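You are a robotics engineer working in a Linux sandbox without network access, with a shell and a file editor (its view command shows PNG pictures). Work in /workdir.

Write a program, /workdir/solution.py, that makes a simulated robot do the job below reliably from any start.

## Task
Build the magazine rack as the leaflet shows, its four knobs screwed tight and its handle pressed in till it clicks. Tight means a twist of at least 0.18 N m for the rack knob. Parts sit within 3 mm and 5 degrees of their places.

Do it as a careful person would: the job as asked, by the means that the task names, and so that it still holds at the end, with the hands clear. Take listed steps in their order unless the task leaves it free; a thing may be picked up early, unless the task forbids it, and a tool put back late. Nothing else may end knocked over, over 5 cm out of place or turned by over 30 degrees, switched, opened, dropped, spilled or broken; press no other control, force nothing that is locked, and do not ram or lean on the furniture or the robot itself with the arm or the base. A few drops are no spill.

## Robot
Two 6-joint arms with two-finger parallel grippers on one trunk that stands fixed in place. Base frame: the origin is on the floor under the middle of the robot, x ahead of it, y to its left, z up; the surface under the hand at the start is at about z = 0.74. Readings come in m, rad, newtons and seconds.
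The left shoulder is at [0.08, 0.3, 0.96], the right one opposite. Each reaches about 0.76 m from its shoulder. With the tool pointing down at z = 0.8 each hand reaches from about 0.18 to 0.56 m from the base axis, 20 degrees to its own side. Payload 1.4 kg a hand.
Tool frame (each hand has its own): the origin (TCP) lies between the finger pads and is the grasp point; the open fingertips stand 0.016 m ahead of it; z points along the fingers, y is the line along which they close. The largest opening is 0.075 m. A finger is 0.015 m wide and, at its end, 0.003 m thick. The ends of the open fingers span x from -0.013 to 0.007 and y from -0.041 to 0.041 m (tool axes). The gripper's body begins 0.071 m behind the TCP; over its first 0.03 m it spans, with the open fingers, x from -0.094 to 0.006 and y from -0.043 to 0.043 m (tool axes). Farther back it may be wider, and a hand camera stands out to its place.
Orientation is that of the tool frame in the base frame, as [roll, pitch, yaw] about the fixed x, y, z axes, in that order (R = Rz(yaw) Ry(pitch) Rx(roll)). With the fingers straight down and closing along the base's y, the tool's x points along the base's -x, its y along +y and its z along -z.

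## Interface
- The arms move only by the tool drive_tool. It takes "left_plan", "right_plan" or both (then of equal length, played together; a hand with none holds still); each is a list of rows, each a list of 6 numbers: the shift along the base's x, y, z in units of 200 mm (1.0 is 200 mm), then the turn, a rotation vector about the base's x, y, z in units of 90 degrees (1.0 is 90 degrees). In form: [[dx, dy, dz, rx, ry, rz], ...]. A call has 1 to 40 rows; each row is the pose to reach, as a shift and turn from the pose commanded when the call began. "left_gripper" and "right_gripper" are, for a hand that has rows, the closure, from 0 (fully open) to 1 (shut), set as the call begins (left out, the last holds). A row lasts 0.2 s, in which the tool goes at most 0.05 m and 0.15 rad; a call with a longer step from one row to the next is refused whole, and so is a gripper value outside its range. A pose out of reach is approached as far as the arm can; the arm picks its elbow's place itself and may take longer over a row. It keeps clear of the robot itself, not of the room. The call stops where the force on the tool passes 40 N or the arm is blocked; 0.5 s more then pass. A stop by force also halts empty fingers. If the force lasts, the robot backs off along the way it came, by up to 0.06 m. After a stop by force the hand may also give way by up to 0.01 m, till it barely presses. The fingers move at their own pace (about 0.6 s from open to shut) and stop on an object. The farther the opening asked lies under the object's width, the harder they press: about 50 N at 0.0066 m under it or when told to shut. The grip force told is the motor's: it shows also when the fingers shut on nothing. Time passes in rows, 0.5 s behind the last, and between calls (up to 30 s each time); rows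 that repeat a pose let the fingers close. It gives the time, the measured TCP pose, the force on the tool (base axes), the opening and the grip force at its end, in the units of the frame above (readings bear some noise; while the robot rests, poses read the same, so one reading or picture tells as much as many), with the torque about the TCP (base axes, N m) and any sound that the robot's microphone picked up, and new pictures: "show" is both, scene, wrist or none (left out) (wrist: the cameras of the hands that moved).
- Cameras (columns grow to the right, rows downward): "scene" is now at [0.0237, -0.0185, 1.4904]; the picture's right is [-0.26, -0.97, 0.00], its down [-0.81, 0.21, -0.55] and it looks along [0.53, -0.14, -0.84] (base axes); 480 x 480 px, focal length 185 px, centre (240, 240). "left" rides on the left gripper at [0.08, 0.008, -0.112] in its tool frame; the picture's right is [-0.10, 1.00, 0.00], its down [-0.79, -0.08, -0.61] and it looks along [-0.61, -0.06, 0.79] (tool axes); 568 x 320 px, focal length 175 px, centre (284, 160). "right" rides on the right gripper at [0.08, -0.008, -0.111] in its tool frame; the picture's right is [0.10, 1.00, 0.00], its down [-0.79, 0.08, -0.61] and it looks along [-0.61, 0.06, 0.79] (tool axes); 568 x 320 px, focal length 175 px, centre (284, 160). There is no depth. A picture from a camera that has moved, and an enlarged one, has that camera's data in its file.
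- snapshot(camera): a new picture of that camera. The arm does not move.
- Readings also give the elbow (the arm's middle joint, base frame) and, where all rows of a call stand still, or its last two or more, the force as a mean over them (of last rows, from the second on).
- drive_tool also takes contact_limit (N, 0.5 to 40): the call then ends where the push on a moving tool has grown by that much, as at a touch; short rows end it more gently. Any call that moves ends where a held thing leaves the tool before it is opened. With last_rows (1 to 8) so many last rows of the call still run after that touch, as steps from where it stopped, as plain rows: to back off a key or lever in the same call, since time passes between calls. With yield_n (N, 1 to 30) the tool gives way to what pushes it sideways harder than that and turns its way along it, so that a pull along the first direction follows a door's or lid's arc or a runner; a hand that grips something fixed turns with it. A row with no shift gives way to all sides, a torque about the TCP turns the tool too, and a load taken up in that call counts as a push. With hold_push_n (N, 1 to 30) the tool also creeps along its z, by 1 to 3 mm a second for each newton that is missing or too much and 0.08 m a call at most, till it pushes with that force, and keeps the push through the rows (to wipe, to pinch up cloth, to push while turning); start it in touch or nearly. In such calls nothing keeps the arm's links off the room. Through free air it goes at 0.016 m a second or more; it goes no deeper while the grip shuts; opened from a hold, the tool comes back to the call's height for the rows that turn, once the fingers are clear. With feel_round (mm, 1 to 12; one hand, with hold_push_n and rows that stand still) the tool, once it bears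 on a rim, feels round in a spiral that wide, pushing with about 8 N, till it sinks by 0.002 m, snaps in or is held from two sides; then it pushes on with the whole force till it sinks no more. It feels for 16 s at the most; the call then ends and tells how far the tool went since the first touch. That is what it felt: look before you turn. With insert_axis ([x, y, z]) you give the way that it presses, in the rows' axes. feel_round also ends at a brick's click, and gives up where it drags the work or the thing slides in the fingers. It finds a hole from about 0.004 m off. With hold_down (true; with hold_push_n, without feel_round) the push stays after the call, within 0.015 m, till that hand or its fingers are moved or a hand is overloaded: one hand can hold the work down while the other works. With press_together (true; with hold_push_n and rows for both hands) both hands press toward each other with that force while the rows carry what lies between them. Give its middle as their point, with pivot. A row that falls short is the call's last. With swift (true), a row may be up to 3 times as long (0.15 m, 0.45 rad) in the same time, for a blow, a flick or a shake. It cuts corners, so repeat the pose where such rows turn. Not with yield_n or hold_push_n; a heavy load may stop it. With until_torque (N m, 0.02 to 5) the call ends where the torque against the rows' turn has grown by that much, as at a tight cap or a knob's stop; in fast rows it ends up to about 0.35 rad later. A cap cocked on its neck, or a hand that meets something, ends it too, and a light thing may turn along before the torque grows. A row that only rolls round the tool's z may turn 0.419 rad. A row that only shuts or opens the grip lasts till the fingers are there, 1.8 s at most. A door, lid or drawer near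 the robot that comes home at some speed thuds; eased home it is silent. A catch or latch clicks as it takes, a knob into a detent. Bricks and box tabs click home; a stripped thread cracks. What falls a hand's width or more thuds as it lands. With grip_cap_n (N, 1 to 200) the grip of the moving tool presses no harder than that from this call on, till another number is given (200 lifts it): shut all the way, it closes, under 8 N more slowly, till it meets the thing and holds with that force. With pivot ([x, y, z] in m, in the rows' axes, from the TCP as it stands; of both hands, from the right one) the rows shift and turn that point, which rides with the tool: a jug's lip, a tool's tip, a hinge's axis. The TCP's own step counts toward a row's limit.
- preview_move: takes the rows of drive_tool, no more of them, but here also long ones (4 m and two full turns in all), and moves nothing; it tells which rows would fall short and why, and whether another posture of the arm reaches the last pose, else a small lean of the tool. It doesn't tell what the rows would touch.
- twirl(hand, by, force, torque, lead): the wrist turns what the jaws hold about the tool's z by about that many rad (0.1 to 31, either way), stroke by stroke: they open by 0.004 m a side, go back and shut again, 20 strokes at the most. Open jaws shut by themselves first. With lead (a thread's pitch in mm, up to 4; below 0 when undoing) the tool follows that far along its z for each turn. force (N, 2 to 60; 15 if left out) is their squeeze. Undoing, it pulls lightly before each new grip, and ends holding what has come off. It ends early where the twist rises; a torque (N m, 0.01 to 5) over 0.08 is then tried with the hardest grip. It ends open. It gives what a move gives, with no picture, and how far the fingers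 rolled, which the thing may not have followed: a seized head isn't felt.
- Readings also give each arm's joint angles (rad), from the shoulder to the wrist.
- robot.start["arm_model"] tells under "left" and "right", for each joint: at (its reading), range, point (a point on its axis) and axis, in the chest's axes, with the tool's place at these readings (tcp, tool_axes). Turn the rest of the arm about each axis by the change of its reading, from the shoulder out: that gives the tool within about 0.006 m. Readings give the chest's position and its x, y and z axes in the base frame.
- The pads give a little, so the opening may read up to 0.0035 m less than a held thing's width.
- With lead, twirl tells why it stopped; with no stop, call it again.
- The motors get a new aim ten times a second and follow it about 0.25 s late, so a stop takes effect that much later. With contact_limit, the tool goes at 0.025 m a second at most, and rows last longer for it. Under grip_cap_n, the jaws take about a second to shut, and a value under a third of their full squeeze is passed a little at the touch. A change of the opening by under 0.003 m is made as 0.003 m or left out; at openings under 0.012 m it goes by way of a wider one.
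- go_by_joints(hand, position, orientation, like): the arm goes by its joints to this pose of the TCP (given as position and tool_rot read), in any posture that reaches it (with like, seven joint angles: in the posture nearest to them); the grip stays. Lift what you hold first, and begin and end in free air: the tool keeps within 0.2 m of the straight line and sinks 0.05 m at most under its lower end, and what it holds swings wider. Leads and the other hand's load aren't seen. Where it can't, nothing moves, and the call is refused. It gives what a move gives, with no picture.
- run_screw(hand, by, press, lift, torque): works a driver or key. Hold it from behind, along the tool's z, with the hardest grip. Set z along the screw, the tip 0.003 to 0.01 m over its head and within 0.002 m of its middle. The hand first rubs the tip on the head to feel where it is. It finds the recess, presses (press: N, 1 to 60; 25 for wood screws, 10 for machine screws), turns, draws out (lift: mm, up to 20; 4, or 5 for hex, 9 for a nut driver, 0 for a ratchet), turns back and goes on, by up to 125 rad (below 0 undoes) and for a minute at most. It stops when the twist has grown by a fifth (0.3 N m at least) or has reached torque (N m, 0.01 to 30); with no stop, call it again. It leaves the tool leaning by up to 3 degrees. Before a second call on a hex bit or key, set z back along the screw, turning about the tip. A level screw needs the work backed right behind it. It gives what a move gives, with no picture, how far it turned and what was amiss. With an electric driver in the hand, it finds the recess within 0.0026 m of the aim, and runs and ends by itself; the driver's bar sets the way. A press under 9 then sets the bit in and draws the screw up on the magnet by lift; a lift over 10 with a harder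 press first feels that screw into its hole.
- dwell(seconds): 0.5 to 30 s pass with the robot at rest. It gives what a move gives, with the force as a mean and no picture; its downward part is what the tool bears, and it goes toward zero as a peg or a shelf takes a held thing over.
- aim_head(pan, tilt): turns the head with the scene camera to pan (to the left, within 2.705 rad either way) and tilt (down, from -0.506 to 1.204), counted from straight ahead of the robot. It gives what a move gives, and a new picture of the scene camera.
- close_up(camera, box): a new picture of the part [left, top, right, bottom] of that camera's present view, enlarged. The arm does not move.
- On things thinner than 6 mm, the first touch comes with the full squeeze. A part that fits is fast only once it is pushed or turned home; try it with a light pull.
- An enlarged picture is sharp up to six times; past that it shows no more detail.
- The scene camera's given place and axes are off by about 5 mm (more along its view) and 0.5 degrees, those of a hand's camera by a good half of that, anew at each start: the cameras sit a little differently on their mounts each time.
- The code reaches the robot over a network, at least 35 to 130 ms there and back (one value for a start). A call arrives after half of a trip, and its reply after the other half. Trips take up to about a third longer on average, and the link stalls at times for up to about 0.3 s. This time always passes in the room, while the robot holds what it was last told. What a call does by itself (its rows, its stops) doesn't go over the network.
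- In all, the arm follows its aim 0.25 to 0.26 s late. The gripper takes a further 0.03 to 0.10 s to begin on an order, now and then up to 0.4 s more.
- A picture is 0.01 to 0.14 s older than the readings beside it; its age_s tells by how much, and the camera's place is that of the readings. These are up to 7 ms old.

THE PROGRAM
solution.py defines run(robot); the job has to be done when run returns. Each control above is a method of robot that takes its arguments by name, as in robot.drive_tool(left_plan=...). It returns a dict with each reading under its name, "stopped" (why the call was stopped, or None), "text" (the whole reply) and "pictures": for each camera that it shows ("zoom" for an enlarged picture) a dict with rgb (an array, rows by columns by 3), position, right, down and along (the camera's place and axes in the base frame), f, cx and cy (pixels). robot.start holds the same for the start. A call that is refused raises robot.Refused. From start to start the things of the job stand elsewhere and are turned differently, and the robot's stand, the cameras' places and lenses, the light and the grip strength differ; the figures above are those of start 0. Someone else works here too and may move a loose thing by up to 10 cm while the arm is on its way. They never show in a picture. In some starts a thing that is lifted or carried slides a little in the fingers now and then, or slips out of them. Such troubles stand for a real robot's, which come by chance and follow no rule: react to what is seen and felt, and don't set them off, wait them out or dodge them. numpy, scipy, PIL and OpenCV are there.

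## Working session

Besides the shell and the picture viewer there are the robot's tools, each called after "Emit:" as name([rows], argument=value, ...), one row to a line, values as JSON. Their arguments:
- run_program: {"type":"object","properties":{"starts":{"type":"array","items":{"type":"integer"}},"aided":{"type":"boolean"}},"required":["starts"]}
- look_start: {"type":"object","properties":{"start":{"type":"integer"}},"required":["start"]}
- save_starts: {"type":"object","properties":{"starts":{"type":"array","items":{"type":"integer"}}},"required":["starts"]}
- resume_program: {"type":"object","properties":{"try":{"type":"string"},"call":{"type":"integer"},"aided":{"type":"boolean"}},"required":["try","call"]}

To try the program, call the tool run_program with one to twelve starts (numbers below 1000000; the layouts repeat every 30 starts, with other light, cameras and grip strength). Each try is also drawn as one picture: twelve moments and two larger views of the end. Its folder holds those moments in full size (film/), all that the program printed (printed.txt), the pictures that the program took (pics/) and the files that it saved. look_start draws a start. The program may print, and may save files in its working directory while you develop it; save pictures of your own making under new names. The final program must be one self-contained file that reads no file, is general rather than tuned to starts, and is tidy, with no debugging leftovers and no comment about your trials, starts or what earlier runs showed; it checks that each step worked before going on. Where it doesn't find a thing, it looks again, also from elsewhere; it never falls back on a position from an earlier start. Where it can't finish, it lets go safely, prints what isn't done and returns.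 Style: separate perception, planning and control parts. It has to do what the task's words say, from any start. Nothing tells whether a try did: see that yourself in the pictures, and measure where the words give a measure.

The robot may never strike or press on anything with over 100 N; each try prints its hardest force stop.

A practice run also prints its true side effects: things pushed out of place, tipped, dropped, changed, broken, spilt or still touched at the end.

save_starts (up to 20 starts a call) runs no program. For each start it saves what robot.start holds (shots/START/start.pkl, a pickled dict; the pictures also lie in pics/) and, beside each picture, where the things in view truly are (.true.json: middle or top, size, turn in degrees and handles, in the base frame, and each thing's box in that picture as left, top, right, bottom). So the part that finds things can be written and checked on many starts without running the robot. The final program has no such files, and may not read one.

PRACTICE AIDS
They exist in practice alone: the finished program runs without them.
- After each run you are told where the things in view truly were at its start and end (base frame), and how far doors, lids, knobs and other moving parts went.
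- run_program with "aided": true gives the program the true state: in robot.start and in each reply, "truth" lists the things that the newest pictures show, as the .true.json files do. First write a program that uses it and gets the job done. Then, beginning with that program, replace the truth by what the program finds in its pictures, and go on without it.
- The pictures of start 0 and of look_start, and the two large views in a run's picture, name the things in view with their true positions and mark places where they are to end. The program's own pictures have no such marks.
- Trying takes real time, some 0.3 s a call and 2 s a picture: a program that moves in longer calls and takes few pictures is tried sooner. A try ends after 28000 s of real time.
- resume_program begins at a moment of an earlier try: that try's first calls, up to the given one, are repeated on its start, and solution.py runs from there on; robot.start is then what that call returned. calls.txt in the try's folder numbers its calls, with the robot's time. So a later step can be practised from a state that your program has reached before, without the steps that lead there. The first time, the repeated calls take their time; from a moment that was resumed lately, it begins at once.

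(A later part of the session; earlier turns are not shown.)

```bash
cd /workdir; awk '/on stud/{n++} n' runs/014_start17/log.txt | grep -v fits/ | sed -e "s/{'swift.*} R [0-9]*r \[[^]]*\]//" | cut -c1-330
```

```text
== checkpoint on stud call 452 t=506
[np.float64(0.19), np.float64(0.45), np.float64(0.47), np.float64(0.48), np.float64(0.47), np.float64(0.45), np.float64(0.43), np.float64(0.41), np.float64(0.4), np.float64(0.39), np.float64(0.39), np.float64(0.39), np.float64(0.39), np.float64(0.4), np.float64(0.41), np.float64(0.42), np.float64(0.2)]
#453 510s   R 18r [  -3.    -1.6   -1.1   -6.2    0.2 -131.5] p[ 317.9 -132.1  919.4] F[5.5 2.1 8.3] T[-0.23, 0.23, 0.05] w25.5 g51  
turned [  -0.9    1.6    5.7    0.5    0.6 -131.2]
   truth knob at [ 318. -129.  914.] err [ 3.6 -5.4 -0.3] yaw -29.7/-133.0 tilt 0.6/0
   truth base at [373.   7. 823.] err [ 6.  -7.3  0. ] yaw 90.6/-89.0 tilt 0.0/0
#455 511s  {'right_gripper': 0.47} R 1r [0. 0. 0. 0. 0. 0.] p[ 317.5 -133.5  917.7] F[0.7 1.1 1.9] T[0.06, 0.0, 0.02] w39.5 g0  
#456 514s   p[ 319.8 -135.   918.4] F[3.5 2.  0.2] T[-0.05, 0.01, -0.05] w39.5 g0  
   centre [ 1.  -1.2 -3.6  0.5 -0.3 -0.2] knob z 5.4 [([0.373, 0.007, 0.823], -89.0), ([0.318, -0.129, 0.914], -133.0)]
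#458 517s   p[ 318.5 -132.5  922.8] F[3.9 3.5 0.8] T[-0.03, 0.01, 0.06] w26.6 g8  
#459 520s   p[ 318.6 -136.8  920.7] F[2.8 3.3 0.9] T[-0.08, 0.03, -0.06] w37.5 g0  
   centre [-0.1 -2.4 -1.2  0.2  0.  -0.4] knob z 5.2 [([0.373, 0.007, 0.823], -89.0), ([0.318, -0.129, 0.913], 69.0)]
#461 523s   p[ 318.  -133.3  922.8] F[ 1.9  3.1 -1.6] T[0.1, -0.11, 0.04] w26.0 g14  
#462 526s   p[ 317.5 -137.3  921.2] F[4.4 2.7 0.9] T[-0.02, 0.03, -0.07] w38.1 g0  
   centre [-1.2 -3.3 -0.4  0.2  0.1 -0.4] knob z 5.0 [([0.373, 0.007, 0.823], -89.0), ([0.318, -0.129, 0.913], -103.0)]
#464 529s   p[ 318.4 -133.3  923.2] F[-3.1 -1.3 -0.5] T[-0.01, 0.0, 0.05] w26.6 g14  
#465 532s   p[ 318.1 -136.8  922.4] F[4.2 2.3 0.1] T[0.01, -0.05, -0.04] w38.6 g0  
   centre [-0.4 -2.4  0.5  0.2 -0.1 -0.4] knob z 4.5 [([0.373, 0.007, 0.823], -89.0), ([0.318, -0.129, 0.912], 97.0)]
#467 535s   p[ 319.1 -133.5  924.1] F[5.  3.5 0.5] T[-0.06, 0.06, 0.08] w26.3 g14  
#468 538s   p[ 317.6 -135.4  921.8] F[4.2 3.7 0.6] T[-0.06, 0.01, 0.01] w38.4 g0  
   centre [-1.5 -1.1  0.7  0.  -0.2 -0.3] knob z 3.9 [([0.373, 0.007, 0.823], -89.0), ([0.318, -0.129, 0.912], -66.0)]
#470 542s   p[ 318.7 -133.1  922.9] F[5.9 1.6 0.9] T[-0.02, 0.14, 0.07] w26.0 g11  
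#471 544s   p[ 318.  -136.5  921. ] F[3.2 2.2 0.7] T[-0.07, 0.02, -0.05] w38.1 g0  
   centre [-0.8 -2.2  0.7  0.4 -0.1 -0.1] knob z 3.8 [([0.373, 0.007, 0.823], -89.0), ([0.318, -0.129, 0.912], 139.0)]
#473 548s   p[ 318.1 -132.5  922.2] F[ 4.   2.5 -0.1] T[0.07, -0.1, 0.04] w26.6 g14  
#474 551s   p[ 317.8 -136.7  920. ] F[3.6 2.7 0.5] T[-0.05, -0.04, -0.02] w38.6 g0  
   centre [-1.  -2.  -0.1  0.  -0.1 -0.2] knob z 3.4 [([0.373, 0.007, 0.823], -89.0), ([0.318, -0.129, 0.911], -33.0)]
#476 554s   p[ 318.7 -133.   922.5] F[-0.2  2.1 -0.5] T[-0.03, -0.06, 0.05] w25.8 g10  
#477 557s   p[ 318.5 -135.7  920.9] F[5.3 3.2 1. ] T[-0.03, 0.04, -0.02] w37.8 g0  
   centre [-0.1 -1.6  0.8  0.1  0.  -0.8] knob z 2.8 [([0.373, 0.007, 0.823], -89.0), ([0.318, -0.129, 0.911], 167.0)]
#479 560s   p[ 318.7 -133.7  921.8] F[3.6 2.5 1. ] T[0.08, -0.09, 0.05] w26.6 g14  
#480 563s   p[ 316.2 -135.5  920.3] F[ 1.5  0.3 -0.3] T[-0.02, 0.05, -0.04] w38.6 g0  
   centre [-2.8 -1.5  1.3 -0.  -0.1 -0.3] knob z 2.5 [([0.373, 0.007, 0.823], -89.0), ([0.318, -0.129, 0.91], 6.0)]
#482 566s   p[ 318.7 -133.3  921.2] F[ 2.4  3.  -0.4] T[0.08, -0.04, 0.05] w26.6 g13  
#483 569s   p[ 318.7 -136.3  918.6] F[0.4 0.3 0. ] T[-0.01, 0.02, -0.06] w37.5 g0  
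   centre [-0.  -2.2 -0.   0.1  0.1 -0.5] knob z 2.2 [([0.373, 0.006, 0.823], -89.0), ([0.318, -0.129, 0.91], -148.0)]
#485 572s   p[ 318.4 -132.8  920.1] F[ 4.7  4.2 -0.8] T[0.01, 0.06, 0.09] w26.0 g15  
#486 575s   p[ 318.8 -136.1  918.6] F[ 1.4  1.5 -0.3] T[-0.01, 0.02, -0.04] w38.1 g0  
   centre [-0.1 -1.7  0.2  0.   0.3 -0.2] knob z 1.6 [([0.373, 0.006, 0.823], -89.0), ([0.318, -0.129, 0.909], 49.0)]
#488 579s   p[ 318.7 -132.8  919.6] F[5.8 5.7 0.3] T[-0.1, 0.11, 0.02] w26.3 g14  
#489 582s   p[ 317.9 -136.3  918.4] F[2.5 1.8 1.2] T[-0.02, 0.01, -0.07] w38.4 g0  
   centre [-1.9 -1.7  0.8  0.3 -0.2 -0.5] knob z 0.8 [([0.374, 0.006, 0.823], -89.0), ([0.319, -0.13, 0.909], -129.0)]
#491 585s   p[ 319.6 -133.9  920.1] F[ 5.6  3.9 -0.4] T[-0.07, 0.05, 0.08] w25.8 g10  
#492 588s   p[ 320.2 -137.   918.8] F[ 3.7  2.  -0.7] T[-0.01, -0.01, -0.06] w37.8 g0  
   centre [ 0.7 -2.5  1.8  0.2 -0.1 -0.5] knob z 0.3 [([0.374, 0.006, 0.823], -89.0), ([0.319, -0.13, 0.908], 76.0)]
#494 591s   p[ 319.6 -133.2  919.4] F[4.7 3.8 1. ] T[-0.09, 0.03, 0.16] w26.3 g10  
#495 594s   p[ 319.4 -136.   917.1] F[ 0.9  0.7 -0.8] T[0.03, -0.04, -0.01] w38.4 g0  
   centre [ 0.1 -1.2  0.6  0.1  0.  -0.4] knob z 0.3 [([0.374, 0.006, 0.823], -89.0), ([0.319, -0.13, 0.908], -9.0)]
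#497 597s   p[ 318.9 -133.6  917.9] F[4.5 2.3 3. ] T[-0.03, 0.13, 0.1] w26.0 g11  
#498 600s   p[ 318.8 -137.3  916.2] F[3.6 4.1 0.3] T[-0.03, -0.03, -0.04] w38.1 g0  
   centre [-0.1 -1.9 -0.1  0.2 -0.1 -0.6] knob z 0.3 [([0.374, 0.006, 0.823], -89.0), ([0.318, -0.13, 0.908], -14.0)]
#500 603s   p[ 318.6 -134.3  919.4] F[4.4 2.7 0.6] T[0.07, -0.04, 0.05] w26.0 g10  
#501 606s   p[ 318.9 -137.7  915.9] F[4.2 2.4 0.3] T[-0.03, 0.05, -0.05] w38.1 g0  
   centre [ 0.5 -1.8 -0.3  0.3  0.1 -0.4] knob z 0.6 [([0.373, 0.005, 0.823], -89.0), ([0.318, -0.131, 0.908], -15.0)]
#503 609s   p[ 318.5 -134.8  917.7] F[4.2 2.7 1.4] T[-0.05, -0.02, 0.05] w26.0 g11  
   end -0.2 [{'name': 'magazine rack base', 'centre': [0.373, 0.005, 0.823], 'size': [0.31, 0.156, 0.166], 'yaw': -89.0, 'tilt': 0, 'foot_top_z': [0.74, 0.906]}, {'name': 'rack knob', 'centre': [0.317, -0.131, 0.908], 'size': [0.027, 0.027, 0.022], 'yaw': -15.0, 'tilt': 0, 'foot_top_z': [0.897, 0.919]}]
== checkpoint down call 504 t=609
real time {'drive_tool': (46, 212), 'close_upscene': (3, 3), 'snapshotright': (24, 24), 'close_upright': (1, 1)} cpu 11 sim 609.2
```

```bash
cd /workdir && ls && wc -l src/*.py && cat src/p1_model.py
```

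```text
build.py
dev.py
devwrap.py
ed.py
exp
kin.py
lay.py
layouts.py
mont.py
pics
py
runs
shots
solution.py
src
start0
  413 src/p1_model.py
  287 src/p2_fit.py
  296 src/p3_map.py
  334 src/p4_plan.py
  109 src/p5_control.py
  156 src/p6_job.py
 1595 total
"""Builds the magazine rack: base, eight spindles, two rails, four knobs, handle.

The file has five parts:
  MODELS      shapes of the parts and of the hands, and the arms' kinematics
  PERCEPTION  finds the things by colour and fits their outlines in the pictures
  PLANNING    chooses grips, places and paths that are in reach and clear
  CONTROL     drives the arms, correcting their readings by what the cameras show
  JOB         the leaflet's steps, each checked before the next

Poses are 4 x 4 matrices, twists are (shift, rotation vector), units are m, rad and N.
"""
import itertools

import cv2
import numpy as np
from scipy.sparse.csgraph import dijkstra
from scipy.spatial import ConvexHull
from scipy.spatial.distance import cdist
from scipy.spatial.transform import Rotation

# =============================================================================
# MODELS
# =============================================================================

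MM = 0.001
DEG = np.pi / 180
UP = np.array([0.0, 0.0, 1.0])
TABLE_Z = 0.74


class Trouble(Exception):
    """A step did not work; it may be tried again."""


def shift(x=0.0, y=0.0, z=0.0):
    pose = np.eye(4)
    pose[:3, 3] = x, y, z
    return pose


def turn(x=0.0, y=0.0, z=0.0):
    pose = np.eye(4)
    pose[:3, :3] = cv2.Rodrigues(np.array([x, y, z], float))[0]
    return pose


def inverse(pose):
    return np.linalg.inv(pose)


def apply(pose, points):
    return np.asarray(points, float) @ pose[:3, :3].T + pose[:3, 3]


def from_twist(twist):
    return shift(*twist[:3]) @ turn(*twist[3:])


def to_twist(pose):
    return np.r_[pose[:3, 3], Rotation.from_matrix(pose[:3, :3]).as_rotvec()]


def difference(start, end):
    """The shift and turn, in base axes, that lead from one pose to another."""
    return np.r_[end[:3, 3] - start[:3, 3], to_twist(end @ inverse(start))[3:]]


def displaced(pose, twist):
    """The pose shifted and turned about its own origin, in base axes."""
    return shift(*(pose[:3, 3] + twist[:3])) @ turn(*twist[3:]) @ shift(*-pose[:3, 3]) @ pose


def on_table(x, y, yaw=0.0):
    return shift(x, y, TABLE_Z) @ turn(z=yaw)


def yaw_of(pose):
    return np.arctan2(pose[1, 0], pose[0, 0])


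def lean_of(pose):
    return np.arccos(np.clip(pose[2, 2], -1, 1))


def wrap(angle, period=2 * np.pi):
    return (angle + period / 2) % period - period / 2


def norm(vectors):
    return np.linalg.norm(vectors, axis=-1)


def unit(vectors):
    return vectors / np.maximum(norm(vectors), 1e-12)[..., None]


class Solid:
    """A convex piece of one material."""

    def __init__(self, corners, material):
        self.corners = np.asarray(corners, float)
        self.material = material
        hull = ConvexHull(self.corners)
        faces = hull.equations
        self.planes = np.unique(faces.round(7) + 0.0, axis=0)
        points, steps, owners, sides = [], [], [], []
        for i, neighbours in enumerate(hull.neighbors):
            for k, j in enumerate(neighbours):
                if j > i and faces[i, :3] @ faces[j, :3] < 0.9999:
                    a, b = self.corners[np.delete(hull.simplices[i], k)]
                    count = int(np.ceil(norm(b - a) / (1.5 * MM)))
                    points.append(a + np.outer(np.arange(count) + 0.5, b - a) / count)
                    steps.append(np.tile((b - a) / count, (count, 1)))
                    owners.append(np.full(count, len(sides)))
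                    sides.append([faces[i], faces[j]])
        self.edge_points, self.edge_steps = np.vstack(points), np.vstack(steps)
        self.edge_owners, self.edge_sides = np.concatenate(owners), np.array(sides)
        self.middle = self.corners.mean(0)

    def outline(self, eye):
        """Points on the silhouette seen from the eye, and the steps between them."""
        facing = self.edge_sides @ np.r_[eye, 1] > 0
        chosen = (facing[:, 0] != facing[:, 1])[self.edge_owners]
        return self.edge_points[chosen], self.edge_steps[chosen]

    def depths(self, eye, rays):
        """How far along each ray the solid begins; infinite where it is missed."""
        slope = rays @ self.planes[:, :3].T + 1e-12
        crossing = -(self.planes @ np.r_[eye, 1]) / slope
        near = np.where(slope < 0, crossing, -np.inf).max(1)
        far = np.where(slope > 0, crossing, np.inf).min(1)
        return np.where((near < far) & (near > 0), near, np.inf)


GREEN, WALNUT, BEECH, BRASS, BLUE, BLACK, HOLE, WHITE, UNKNOWN = range(9)


def block(low, high, material):
    return Solid(list(itertools.product(*zip(low, high))), material)


def lathe(profile, material, pose=np.eye(4), facets=20):
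    """A body of revolution about z from (height, radius) pairs."""
    angles = np.arange(facets) * 2 * np.pi / facets
    return Solid(apply(pose, [(r * np.cos(a), r * np.sin(a), z) for z, r in profile for a in angles]), material)


def rod(start, end, radius, material, facets=20):
    along = np.subtract(end, start)
    axis = unit(np.cross(UP, along)) * np.arccos(unit(along)[2])
    return lathe([(0, radius), (norm(along), radius)], material, shift(*start) @ turn(*axis), facets)


def hole(x, y, z, radius):
    return rod((x, y, z), (x, y, z + 0.05 * MM), radius, HOLE)


def slab(size, material, foot=0.0):
    return block((-size[0] / 2, -size[1] / 2, foot), (size[0] / 2, size[1] / 2, size[2]), material)


def beads_along(start, end, radius):
    """Spheres (x, y, z, radius) that stand for a rod when paths are checked."""
    count = int(norm(np.subtract(end, start)) / (10 * MM)) + 2
    return np.c_[np.linspace(start, end, count), np.full(count, radius)]


def beads_over(size):
    """Spheres that stand for the top of a slab."""
    radius = 10 * MM
    xs, ys = (np.linspace(radius - s / 2, s / 2 - radius, int(s / (15 * MM)) + 1) for s in size[:2])
    return np.array([(x, y, size[2] - radius, radius + MM) for x in xs for y in ys])


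class Shape:
    """Solids for the cameras, beads for path checks, and the footprint on the table."""

    def __init__(self, solids, beads=(), size=None):
        self.solids = list(solids)
        self.beads = np.vstack([np.zeros((0, 4)), *beads])
        self.size = size


class Body:
    """A frame, with or without a shape, that may ride on another."""

    def __init__(self, name, shape=None, pose=np.eye(4), parent=None):
        self.name, self.shape, self.local, self.parent = name, shape, pose, parent

    @property
    def pose(self):
        return self.local if self.parent is None else self.parent.pose @ self.local

    @property
    def place(self):
        return self.pose[:3, 3]

    @property
    def root(self):
        return self if self.parent is None else self.parent.root

    def put(self, pose, parent=None):
        self.local = pose if parent is None else inverse(parent.pose) @ pose
        self.parent = parent

    def rides_on(self, other):
        return self is other or (self.parent is not None and self.parent.rides_on(other))

    def beads(self, pose=None):
        beads = self.shape.beads
        return np.c_[apply(self.pose if pose is None else pose, beads[:, :3]), beads[:, 3]]


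# ---- The kit. Each part has its origin under its middle and x along its length.

BASE_SIZE = (0.310, 0.156, 0.0233)
RAIL_SIZE = (0.304, 0.024, 0.020)
TRAY_SIZE = (0.194, 0.110, 0.032)
STAND_SIZE = (0.260, 0.060, 0.046)
KNOB_SIZE = (0.026, 0.026, 0.022)
ROW_Y, POST_X, LEG_X = 0.058, 0.135, 0.110
POST_TOP, STUD_TOP, POST_WIDTH = 0.137, 0.166, 0.016
SPINDLE_LENGTH, SPINDLE_WIDTH = 0.140, 0.012
GRIP_HEIGHT, GRIP_WIDTH = 0.220, 0.022
POSTS = [(x, y) for x in (-POST_X, POST_X) for y in (-ROW_Y, ROW_Y)]
SPINDLE_HOLES = [(x, y) for x in (-0.081, -0.027, 0.027, 0.081) for y in (-ROW_Y, ROW_Y)]
TRAY_HOLES = [(x, y) for x in (-0.072, -0.024, 0.024, 0.072) for y in (-0.030, 0.030)]
TRAY_FLOOR, STAND_FLOOR = 0.007, 0.006


def base_shape():
    top = BASE_SIZE[2]
    solids, beads = [slab(BASE_SIZE, WALNUT, 1 * MM)], [beads_over(BASE_SIZE)]
    solids += [hole(x, y, top, 6.0 * MM) for x, y in SPINDLE_HOLES]
    solids += [hole(x, 0, top, 5.0 * MM) for x in (-LEG_X, LEG_X)]
    for x, y in POSTS:
        stud = [(POST_TOP, 3 * MM), (STUD_TOP - 3 * MM, 3 * MM), (STUD_TOP, 1.5 * MM)]
        solids += [rod((x, y, top), (x, y, POST_TOP), POST_WIDTH / 2, WALNUT), lathe(stud, BRASS, shift(x, y), 12)]
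        beads += [beads_along((x, y, top), (x, y, POST_TOP - 4 * MM), POST_WIDTH / 2),
                  beads_along((x, y, POST_TOP), (x, y, STUD_TOP - 3 * MM), 3 * MM)]
    return Shape(solids, beads, BASE_SIZE)


def handle_shape():
    radius, bend, half_grip = 5 * MM, 0.030, 0.055
    ends = (-half_grip, 0, GRIP_HEIGHT), (half_grip, 0, GRIP_HEIGHT)
    solids, beads = [rod(*ends, GRIP_WIDTH / 2, WALNUT)], [beads_along(*ends, GRIP_WIDTH / 2)]
    for side in (-1, 1):
        arc = [(side * (LEG_X - bend + bend * np.cos(a)), 0, GRIP_HEIGHT - bend + bend * np.sin(a))
               for a in np.linspace(0, np.pi / 2, 5)]
        line = [(side * LEG_X, 0, 0), *arc, (side * half_grip, 0, GRIP_HEIGHT)]
        solids += [rod(a, b, radius, BRASS, 16) for a, b in zip(line, line[1:])]
        line[0] = (side * LEG_X, 0, radius)
        beads += [beads_along(a, b, radius) for a, b in zip(line, line[1:])]
    return Shape(solids, beads, (2 * (LEG_X + radius), GRIP_WIDTH, GRIP_HEIGHT + GRIP_WIDTH / 2))


BASE = base_shape()
HANDLE = handle_shape()
RAIL = Shape([slab(RAIL_SIZE, WALNUT)] + [hole(x, 0, RAIL_SIZE[2], 3.4 * MM) for x in (-POST_X, POST_X)],
             [beads_over(RAIL_SIZE)], RAIL_SIZE)
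TRAY = Shape([slab(TRAY_SIZE, BLUE)], [beads_over(TRAY_SIZE)], TRAY_SIZE)
STAND = Shape([slab(STAND_SIZE, BLUE)], [beads_over(STAND_SIZE)], STAND_SIZE)
SPINDLE = Shape([lathe(np.array([(0, 4), (3.5, 6), (136.5, 6), (140, 4)]) * MM, BEECH)],
                [beads_along((0, 0, 6 * MM), (0, 0, SPINDLE_LENGTH - 6 * MM), 6 * MM)],
                (SPINDLE_WIDTH, SPINDLE_WIDTH, SPINDLE_LENGTH))
KNOB = Shape([lathe(np.array([(0, 12), (3, 13.2), (16, 13.2), (22, 10)]) * MM, BRASS)],
             [[(0, 0, 10 * MM, 14 * MM)]], KNOB_SIZE)

# ---- The hand, in its tool frame.

MAX_OPENING = 0.075
FINGERTIP = 0.016
# Cuts through a finger: z, the x of its far edge and its thickness; the near edge is straight.
FINGER_CUTS = np.array([(16, -4.8, 2.8), (3, -16.4, 5.2), (-10.5, -25.1, 7.6), (-51, -48.5, 24.6), (-80, -66, 26)]) * MM
FINGER_EDGE = 6.4 * MM
# The housing, the wrist, the camera and the camera's bracket, by opposite corners.
HAND_BLOCKS = np.array([[(-94, -43, -101), (6, 43, -66)], [(-94, -33, -200), (-10, 33, -101)],
                        [(70, -24, -140), (106, 24, -102)], [(-10, -14, -145), (70, 14, -112)]]) * MM


def finger_shape(side):
    cuts = [[(x, side * y, z) for x in (far, FINGER_EDGE) for y in (0, thick)] for z, far, thick in FINGER_CUTS]
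    return Shape(Solid(a + b, BLACK) for a, b in zip(cuts, cuts[1:]))


def tool_pose(place, heading, tilt):
    """The tool leaning from straight down toward a heading; its camera is on the side it comes from."""
    return shift(*place) @ turn(z=heading) @ turn(y=np.pi - tilt)


class Kinematics:
    """One arm: yaw, shoulder, elbow, wrist pitch, wrist yaw and roll."""

    OFFSET, UPPER, FORE, CROOK, LINK = 0.020, 0.264, 0.2522, 0.240, 0.074
    WRIST = np.array([-0.042, 0.0, -0.1668])
    LOW = np.array([-2.5, -1.536, 0.35, -1.536, -1.536, -2.059])
    HIGH = np.array([2.5, 2.059, 3.054, 1.536, 1.536, 2.059])

    def __init__(self, foot):
        self.foot = np.asarray(foot, float)

    def heading_to(self, place):
        return np.arctan2(place[1] - self.foot[1], place[0] - self.foot[0])

    def joints(self, pose):
        """The joint angles for a tool pose, whatever their limits; the arm is straight where it falls short."""
        wrist = apply(pose, self.WRIST) - self.foot
        yaw = np.arctan2(wrist[1], wrist[0])
        m = (turn(z=-yaw) @ pose)[:3, :3] * (-1, 1, -1)
        pitch, side, roll = np.arctan2(m[0, 2], m[2, 2]), -np.arcsin(np.clip(m[1, 2], -1, 1)), np.arctan2(*m[1, :2])
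        out = np.hypot(*wrist[:2]) - self.OFFSET + self.LINK * np.sin(pitch)
        up = wrist[2] + self.LINK * np.cos(pitch)
        cosine = (out ** 2 + up ** 2 - self.UPPER ** 2 - self.FORE ** 2) / (2 * self.UPPER * self.FORE)
        bend = np.arccos(np.clip(cosine, -1, 1))
        shoulder = np.arctan2(out, up) - np.arctan2(self.FORE * np.sin(bend), self.UPPER + self.FORE * np.cos(bend))
        elbow = bend + self.CROOK
        return np.array([yaw, shoulder, elbow, pitch + np.pi - shoulder - elbow, side, roll])

    def margin(self, pose):
        """How far the joints stay from their limits; below zero the pose is out of reach."""
        joints = self.joints(pose)
        room = np.minimum(joints - self.LOW, self.HIGH - joints)
        return (room * (1, 1, 0.4, 1, 1, 1)).min()

    def links(self, joints):
        """The frames of the upper arm, the forearm, the wrist link and the tool."""
        upper = shift(*self.foot) @ turn(z=joints[0]) @ shift(x=self.OFFSET) @ turn(y=joints[1])
        fore = upper @ shift(z=self.UPPER) @ turn(y=joints[2] - self.CROOK)
        link = fore @ shift(z=self.FORE) @ turn(y=joints[3] + self.CROOK)
        tool = link @ shift(z=self.LINK) @ turn(x=-joints[4]) @ turn(z=-joints[5]) @ shift(*-self.WRIST)
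        return upper, fore, link, tool

    def jacobian(self, joints):
        """The tool's twist, in its own axes, for each radian of each joint."""
        back = inverse(self.links(joints)[3])
        return np.array([to_twist(back @ self.links(joints + step)[3]) for step in np.eye(6) * 1e-4]).T / 1e-4


class Hand:
    """An arm as the cameras see it: the tool frame and all that moves with it."""

    def __init__(self, side, foot):
        self.side = side
        self.kinematics = Kinematics(foot)
        self.tool = Body(side + " hand", Shape(block(*corners, UNKNOWN) for corners in HAND_BLOCKS))
        self.camera = Body(side, parent=self.tool)
        self.fingers = [Body("finger", finger_shape(sign), parent=self.tool) for sign in (-1, 1)]
        lengths = (Kinematics.UPPER, Kinematics.FORE, Kinematics.LINK)
        self.limbs = [Body("limb", Shape([rod((0, 0, -0.04), (0, 0, length + 0.035), 0.05, UNKNOWN, 8)]))
                      for length in lengths]
        self.opening = MAX_OPENING
        self.load = None
        self.misreading = np.eye(4)

    def margin(self, pose):
        return self.kinematics.margin(pose @ self.misreading)

    def set(self, pose, opening):
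        self.tool.local, self.opening = pose, opening
        for finger, sign in zip(self.fingers, (-1, 1)):
            finger.local = shift(y=sign * opening / 2)
        for limb, frame in zip(self.limbs, self.kinematics.links(self.kinematics.joints(pose))):
            limb.local = frame

    def bodies(self):
        return [self.tool] + self.fingers + self.limbs

    def beads(self):
        """The arm as an obstacle to the other one."""
        line = [limb.place for limb in self.limbs] + list(apply(self.tool.pose, [Kinematics.WRIST, (-0.02, 0, -0.03)]))
        return np.vstack([beads_along(a, b, 0.055)[::3] for a, b in zip(line, line[1:])]
                         + [np.r_[self.camera.place, 0.035]])


# The front edge of the plate that the arms stand on, and the head's pole.
TRUNK_BEADS = np.vstack([beads_along((0.14, -0.42, 0.875), (0.14, 0.42, 0.875), 0.025),
                         beads_along((0, 0, 0.9), (0, 0, 1.5), 0.04)[::2]])


class World:
    """What is known of the room. A body that has not been found is listed as missing."""

    def __init__(self, hands):
        self.hands = hands
        self.table, self.leaflet = Body("table"), Body("leaflet")
        self.base, self.tray, self.stand = Body("base", BASE), Body("spindle tray", TRAY), Body("handle stand", STAND)
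        self.spindles = [Body("spindle", SPINDLE, shift(x, y, TRAY_FLOOR), self.tray) for x, y in TRAY_HOLES]
        self.rails = [Body("rail", RAIL) for _ in range(2)]
        self.knobs = [Body("knob", KNOB) for _ in POSTS]
        self.handle = Body("handle", HANDLE, shift(z=STAND_FLOOR), self.stand)
        self.kit = [self.base, self.stand, self.tray, self.handle, *self.rails, *self.spindles, *self.knobs]
        self.missing = [body for body in [self.table, self.leaflet, *self.kit] if body.parent is None]

    def known(self, body):
        return not any(body.rides_on(lost) for lost in self.missing)

    def things(self, on=None):
        """The known parts and holders, or those of them that ride on one frame."""
        return [body for body in self.kit if self.known(body) and (on is None or body.rides_on(on))]

    def scenery(self):
        fixed = [body for body in (self.table, self.leaflet) if self.known(body)]
        return self.things() + fixed + [body for hand in self.hands.values() for body in hand.bodies()]

    def obstacles(self, hand=None, but=()):
        """Beads of all that a hand has to keep clear of."""
        bodies = [b for b in self.things() if b not in but and not (hand and b.rides_on(hand.tool))]
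        bodies += [self.leaflet] * self.known(self.leaflet)
        bodies += [other for other in self.hands.values() if hand and other is not hand]
        return np.vstack([TRUNK_BEADS] + [body.beads() for body in bodies])
```

```bash
cd /workdir && cat src/p2_fit.py
```

```text
# =============================================================================
# PERCEPTION
# =============================================================================

# Colours as log(R/G), log(B/G) and log(G), less those of the table top, scaled by their usual spread.
COLOUR_SCALE = np.array([1 / 0.05, 1 / 0.08, 1 / 0.4], np.float32)
COLOURS = COLOUR_SCALE * np.array([
    (0.00, 0.00, 0.0),  # GREEN
    (0.42, -0.02, -0.4),  # WALNUT
    (0.31, -0.12, 0.3),  # BEECH
    (0.31, -0.55, -0.1),  # BRASS
    (0.04, 0.22, -0.15),  # BLUE
    (0.15, 0.17, -0.6),  # BLACK
    (0.53, -0.12, -1.7),  # HOLE
    (0.15, 0.17, 0.5),  # WHITE
    (0.15, 0.17, 0.0),  # UNKNOWN
], np.float32)


def colour_features(rgb):
    logs = np.log(rgb + np.float32(6))
    return np.stack([logs[..., 0] - logs[..., 1], logs[..., 2] - logs[..., 1], logs[..., 1]], -1) * COLOUR_SCALE


def table_colour(rgb):
    """The commonest green of a picture."""
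    features = colour_features(rgb[::4, ::4]).reshape(-1, 3)
    red, blue = (features[:, :2] / COLOUR_SCALE[:2]).T
    greenness = np.minimum(-red, -blue)
    greens = features[greenness >= min(0.65 * np.percentile(greenness, 97), greenness.max())]
    return np.median(greens, 0)


def pick(image, pixels):
    """The image at an array (n, m, 2) of fractional pixels."""
    return cv2.remap(image, pixels.astype(np.float32), None, cv2.INTER_LINEAR, borderMode=cv2.BORDER_REPLICATE)


def camera_pose(picture):
    """Where the robot believes the camera of a picture to be."""
    u, _, vt = np.linalg.svd(np.array([picture["right"], picture["down"], picture["along"]]).T)
    pose = shift(*picture["position"])
    pose[:3, :3] = u @ vt
    return pose


class View:
    """A picture and the camera frame that took it."""

    def __init__(self, picture, camera):
        self.camera = camera
        self.rgb = cv2.GaussianBlur(np.asarray(picture["rgb"], np.float32), (0, 0), 0.7)
        self.focal = picture["f"]
        self.centre = np.array([picture["cx"], picture["cy"]]) - 0.5
        self.size = np.array(self.rgb.shape[1::-1])
        self.balance = table_colour(self.rgb)

    def features(self, rgb):
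        return colour_features(rgb) - self.balance

    def project(self, points):
        """Pixels and depths of points in the base frame."""
        local = apply(inverse(self.camera.pose), points)
        return local[..., :2] / np.maximum(local[..., 2:], 1e-3) * self.focal + self.centre, local[..., 2]

    def rays(self, pixels):
        """Base frame directions of unit depth through pixels."""
        return np.c_[(pixels - self.centre) / self.focal, np.ones(len(pixels))] @ self.camera.pose[:3, :3].T

    def shows(self, pixels, border=4):
        return ((pixels > border) & (pixels < self.size - 1 - border)).all(-1)

    def flow(self, points):
        """Pixels moved for each metre that points move: (n, 2, 3)."""
        pixels, depth = self.project(points)
        axes = self.camera.pose[:3, :3].T
        return (self.focal * axes[:2] - (pixels - self.centre)[:, :, None] * axes[2]) / depth[:, None, None]

    def cast(self, pixels, bodies):
        """The depth and material that the model puts at each pixel."""
        depth, material = np.full(len(pixels), np.inf), np.full(len(pixels), UNKNOWN)
        rays = np.c_[(pixels - self.centre) / self.focal, np.ones(len(pixels))]
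        for body in bodies:
            seen_from = inverse(body.pose) @ self.camera.pose
            eye, axes = seen_from[:3, 3], seen_from[:3, :3]
            for solid in body.shape.solids:
                corners = (solid.corners - eye) @ axes
                flat = corners[:, :2] / np.maximum(corners[:, 2:], 1e-6)
                near = np.flatnonzero(((rays[:, :2] >= flat.min(0)) & (rays[:, :2] <= flat.max(0))).all(1)
                                      | (corners[:, 2].min() < 0 < corners[:, 2].max()))
                if len(near):
                    hit = solid.depths(eye, rays[near] @ axes.T)
                    first = hit < depth[near]
                    depth[near[first]], material[near[first]] = hit[first], solid.material
        return depth, material


class Outline:
    """Points along the edges that some bodies should show in a view, with the colour step across each."""

    SPACING = 5.0

    def __init__(self, view, bodies, scenery):
        self.view, self.bodies = view, bodies
        rows = [np.zeros((0, 8))]
        for number, body in enumerate(bodies):
            pose = body.pose
            eye = apply(inverse(pose), view.camera.place)
            for solid in body.shape.solids:
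                local, steps = solid.outline(eye)
                inward = unit(solid.middle - local) * 1e-4
                (pixels, ahead, inside), depth = view.project(apply(pose, [local, local + steps, local + inward]))
                length = norm(ahead - pixels) * (view.shows(pixels) & (depth[0] > 0.03))
                spacing = np.clip(length.sum() / 24, self.SPACING / 2.5, 2 * self.SPACING)
                chosen = np.diff(np.r_[0, np.cumsum(length) // spacing]) > 0
                normal = unit(ahead - pixels)[:, ::-1] * (1, -1)
                normal *= np.sign(((pixels - inside) * normal).sum(1))[:, None]
                rows.append(np.c_[local, normal, depth[0], np.tile((number, solid.material), (len(local), 1))][chosen])
        rows = np.vstack(rows)
        self.local, self.normal, self.owner = rows[:, :3], rows[:, 3:5], rows[:, 6].astype(int)
        depth, own = rows[:, 5], rows[:, 7].astype(int)
        pixels = view.project(self.points())[0]
        found, material = view.cast(np.vstack([pixels - self.normal, pixels + 2.5 * self.normal]), scenery)
        (inner_depth, outer_depth), (inner, outer) = np.split(found, 2), np.split(material, 2)
        slack = 3 * MM + 8 * depth / view.focal
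        keep = (inner == own) & (outer != own) & (np.minimum(inner_depth, outer_depth) > depth - slack)
        self.local, self.normal, self.owner = self.local[keep], self.normal[keep], self.owner[keep]
        self.inner, self.outer = own[keep], outer[keep]
        self.matched = np.zeros(len(self.owner), bool)

    def points(self):
        points = np.zeros_like(self.local)
        for number, body in enumerate(self.bodies):
            points[self.owner == number] = apply(body.pose, self.local[self.owner == number])
        return points

    def motion(self, freedoms):
        """Pixels of the points, and their motion (n, 2, k) for each free parameter."""
        points = self.points()
        flow, columns = self.view.flow(points), []
        for frame, spread in freedoms.items():
            sign = np.array([int(body.rides_on(frame)) - self.view.camera.rides_on(frame) for body in self.bodies])
            axes = frame.pose[:3, :3]
            twist = np.concatenate([flow @ axes, np.cross((points - frame.place)[:, None], flow) @ axes], 2)
            columns.append(twist @ spread * sign[self.owner, None, None])
        return self.view.project(points)[0], np.concatenate(columns, 2)

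    def contrast(self, inside, outside, chosen=slice(None)):
        """Colour steps (trials, n, 3) as a share of the expected ones; before an unknown ground any step counts."""
        own = COLOURS[self.inner[chosen]]
        step = own - COLOURS[self.outer[chosen]]
        known = np.einsum("tnc,nc->tn", inside - outside, step / (step ** 2).sum(1, keepdims=True))
        return np.where(self.outer[chosen] == UNKNOWN, (norm(outside - own) - norm(inside - own)) / 3, known)

    def agreement(self, features, pixels, reach, chosen):
        """How well each trial set of pixels (trials, n, 2) lies on the expected edges."""
        offset = self.normal[chosen] * reach
        shares = self.contrast(pick(features, pixels - offset), pick(features, pixels + offset), chosen)
        return np.clip(shares, -0.3, 0.8).sum(1)

    def search(self, pixels, reach):
        """The distance along each normal to the picture's edge, and whether there is one."""
        ticks = np.arange(-2 * np.ceil(reach) - 7, 2 * np.ceil(reach) + 8) / 2
        rgb = pick(self.view.rgb, pixels[:, None] + self.normal[:, None] * ticks[:, None])
        features = self.view.features(rgb).transpose(1, 0, 2)
        hue_error = norm(features[:-8, :, :2] - COLOURS[self.inner, :2])
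        plausible = hue_error < np.where(np.isin(self.inner, (BRASS, HOLE)), 7.0, 3.5)
        score = (self.contrast(features[:-8], features[8:]) * plausible).T
        ticks, rows = ticks[4:-4], np.arange(len(pixels))
        slope = norm(rgb[:, 2:-6] - rgb[:, 6:-2])
        best = (np.minimum(score, 1.2) * np.sqrt(slope) * np.exp(-0.3 * (ticks / reach) ** 2)).argmax(1)
        peak = (slope * (abs(np.arange(len(ticks)) - best[:, None]) <= 2)).argmax(1).clip(1, len(ticks) - 2)
        before, at, after = (slope[rows, peak + k] for k in (-1, 0, 1))
        offset = ticks[peak] + 0.25 * np.clip((before - after) / np.minimum(before - 2 * at + after, -1e-6), -2, 2)
        return offset, (score[rows, best] > 0.3) & (at > 3) & (abs(offset) <= reach)


def freedom(shifts=0.0, turns=0.0):
    """How far a frame may be off, as standard deviations along and about its own axes."""
    spread = np.diag(np.r_[np.broadcast_to(shifts, 3), np.broadcast_to(turns, 3)])
    return spread[:, spread.any(0)]


def carried_over(spread, pose):
    """The spread of a frame, as that of another which has the given pose in it."""
    axes = pose[:3, :3].T
    return np.vstack([axes @ (spread[:3] + np.cross(spread[3:].T, pose[:3, 3]).T), axes @ spread[3:]])


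def sliding(body, shifts, turns):
    """The freedom of a body to slide and spin on a level surface."""
    return carried_over(freedom((shifts, shifts, 0), (0, 0, turns)), shift(*-body.place) @ body.pose)


class Fit:
    """Moves the free frames, each within its spread, till the outlines of the bodies lie on the pictures' edges."""

    EDGE_NOISE = 1.0

    def __init__(self, views, bodies, scenery, freedoms):
        self.views, self.bodies, self.scenery, self.freedoms = views, bodies, scenery, freedoms
        self.origins = {frame: frame.local for frame in freedoms}
        ends = np.cumsum([spread.shape[1] for spread in freedoms.values()])
        self.slots = {frame: slice(end - freedoms[frame].shape[1], end) for frame, end in zip(freedoms, ends)}
        self.values, self.covariance = np.zeros(ends[-1]), np.eye(ends[-1])
        self.random = np.random.default_rng(0)
        self._trace()
        for frame in freedoms:
            self._seek(frame)
        for reaches in ((5, 4), (3, 2.5, 2, 2)):
            self._trace()
            for reach in reaches:
                self._refine(reach)

    def _trace(self):
        outlines = [Outline(view, self.bodies, self.scenery) for view in self.views]
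        self.outlines = [outline for outline in outlines if len(outline.owner)]

    def _set(self, values):
        self.values = values
        for frame, spread in self.freedoms.items():
            frame.local = self.origins[frame] @ from_twist(spread @ values[self.slots[frame]])

    def _seek(self, frame):
        """Random search for one frame, from blurred pictures to sharp ones."""
        later = list(self.freedoms)[list(self.freedoms).index(frame) + 1:]
        parts = []
        for outline in self.outlines:
            pixels, motion = outline.motion({frame: self.freedoms[frame]})
            chosen = np.flatnonzero(motion.any((1, 2)))
            if len(chosen) > 5 and not any(outline.view.camera.rides_on(other) for other in later):
                chosen = chosen[::len(chosen) // 200 + 1]
                parts.append((outline, chosen, pixels[chosen], motion[chosen], outline.view.features(outline.view.rgb)))
        count = self.freedoms[frame].shape[1]
        mean, scatter = np.zeros(count), 1.3 * np.eye(count)
        for _ in range(9 if parts else 0):
            trials = mean + self.random.normal(size=(400, count)) @ scatter.T
            scores, widest = -0.5 * (trials ** 2).sum(1), 0
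            for outline, chosen, pixels, motion, features in parts:
                spread = np.sqrt(((motion @ scatter) ** 2).sum((1, 2)).mean() / 2)
                blur, widest = np.clip(0.4 * spread, 1, 8), max(widest, spread)
                moved = pixels + (motion @ trials.T).transpose(2, 0, 1)
                scores += outline.agreement(cv2.GaussianBlur(features, (0, 0), blur), moved, 1 + blur, chosen)
            best = trials[np.argsort(-scores)[:30]]
            mean = best[:15].mean(0)
            scatter = np.linalg.cholesky((best - mean).T @ (best - mean) / len(best) + 0.05 * scatter @ scatter.T)
            if widest < 2.5:
                break
        values = self.values.copy()
        values[self.slots[frame]] = mean
        self._set(values)

    def _refine(self, reach):
        """One robust least squares step toward the edges within reach."""
        slopes, offsets = [np.zeros((0, len(self.values)))], [np.zeros(0)]
        for outline in self.outlines:
            pixels, motion = outline.motion(self.freedoms)
            offset, found = outline.search(pixels, reach)
            outline.matched = found & (abs(offset) < 1.5)
            slopes.append(np.einsum("nc,nck->nk", outline.normal, motion)[found])
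            offsets.append(offset[found])
        slopes, offsets, step = np.vstack(slopes), np.concatenate(offsets), np.zeros(len(self.values))
        for scale in (reach, reach / 2, reach / 3, reach / 4):
            weighted = slopes.T / (1 + ((offsets - slopes @ step) / scale) ** 2) / self.EDGE_NOISE ** 2
            self.covariance = np.linalg.inv(weighted @ slopes + np.eye(len(step)))
            step = self.covariance @ (weighted @ offsets - self.values)
        self._set(self.values + step)

    def undo(self):
        self._set(np.zeros_like(self.values))

    def result(self, frame):
        """The twist by which a frame was moved, and its covariance."""
        spread, slot = self.freedoms[frame], self.slots[frame]
        return spread @ self.values[slot], spread @ self.covariance[slot, slot] @ spread.T

    def counts(self, bodies=None, view=None):
        """How many outline points were found in the pictures, and how many were expected."""
        numbers = [k for k, body in enumerate(self.bodies) if bodies is None or body in bodies]
        marks = [o.matched[np.isin(o.owner, numbers)] for o in self.outlines if view in (None, o.view)]
        return sum(int(m.sum()) for m in marks), sum(len(m) for m in marks)

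    def share(self, bodies=None, view=None):
        found, expected = self.counts(bodies, view)
        return found / max(expected, 12)
```

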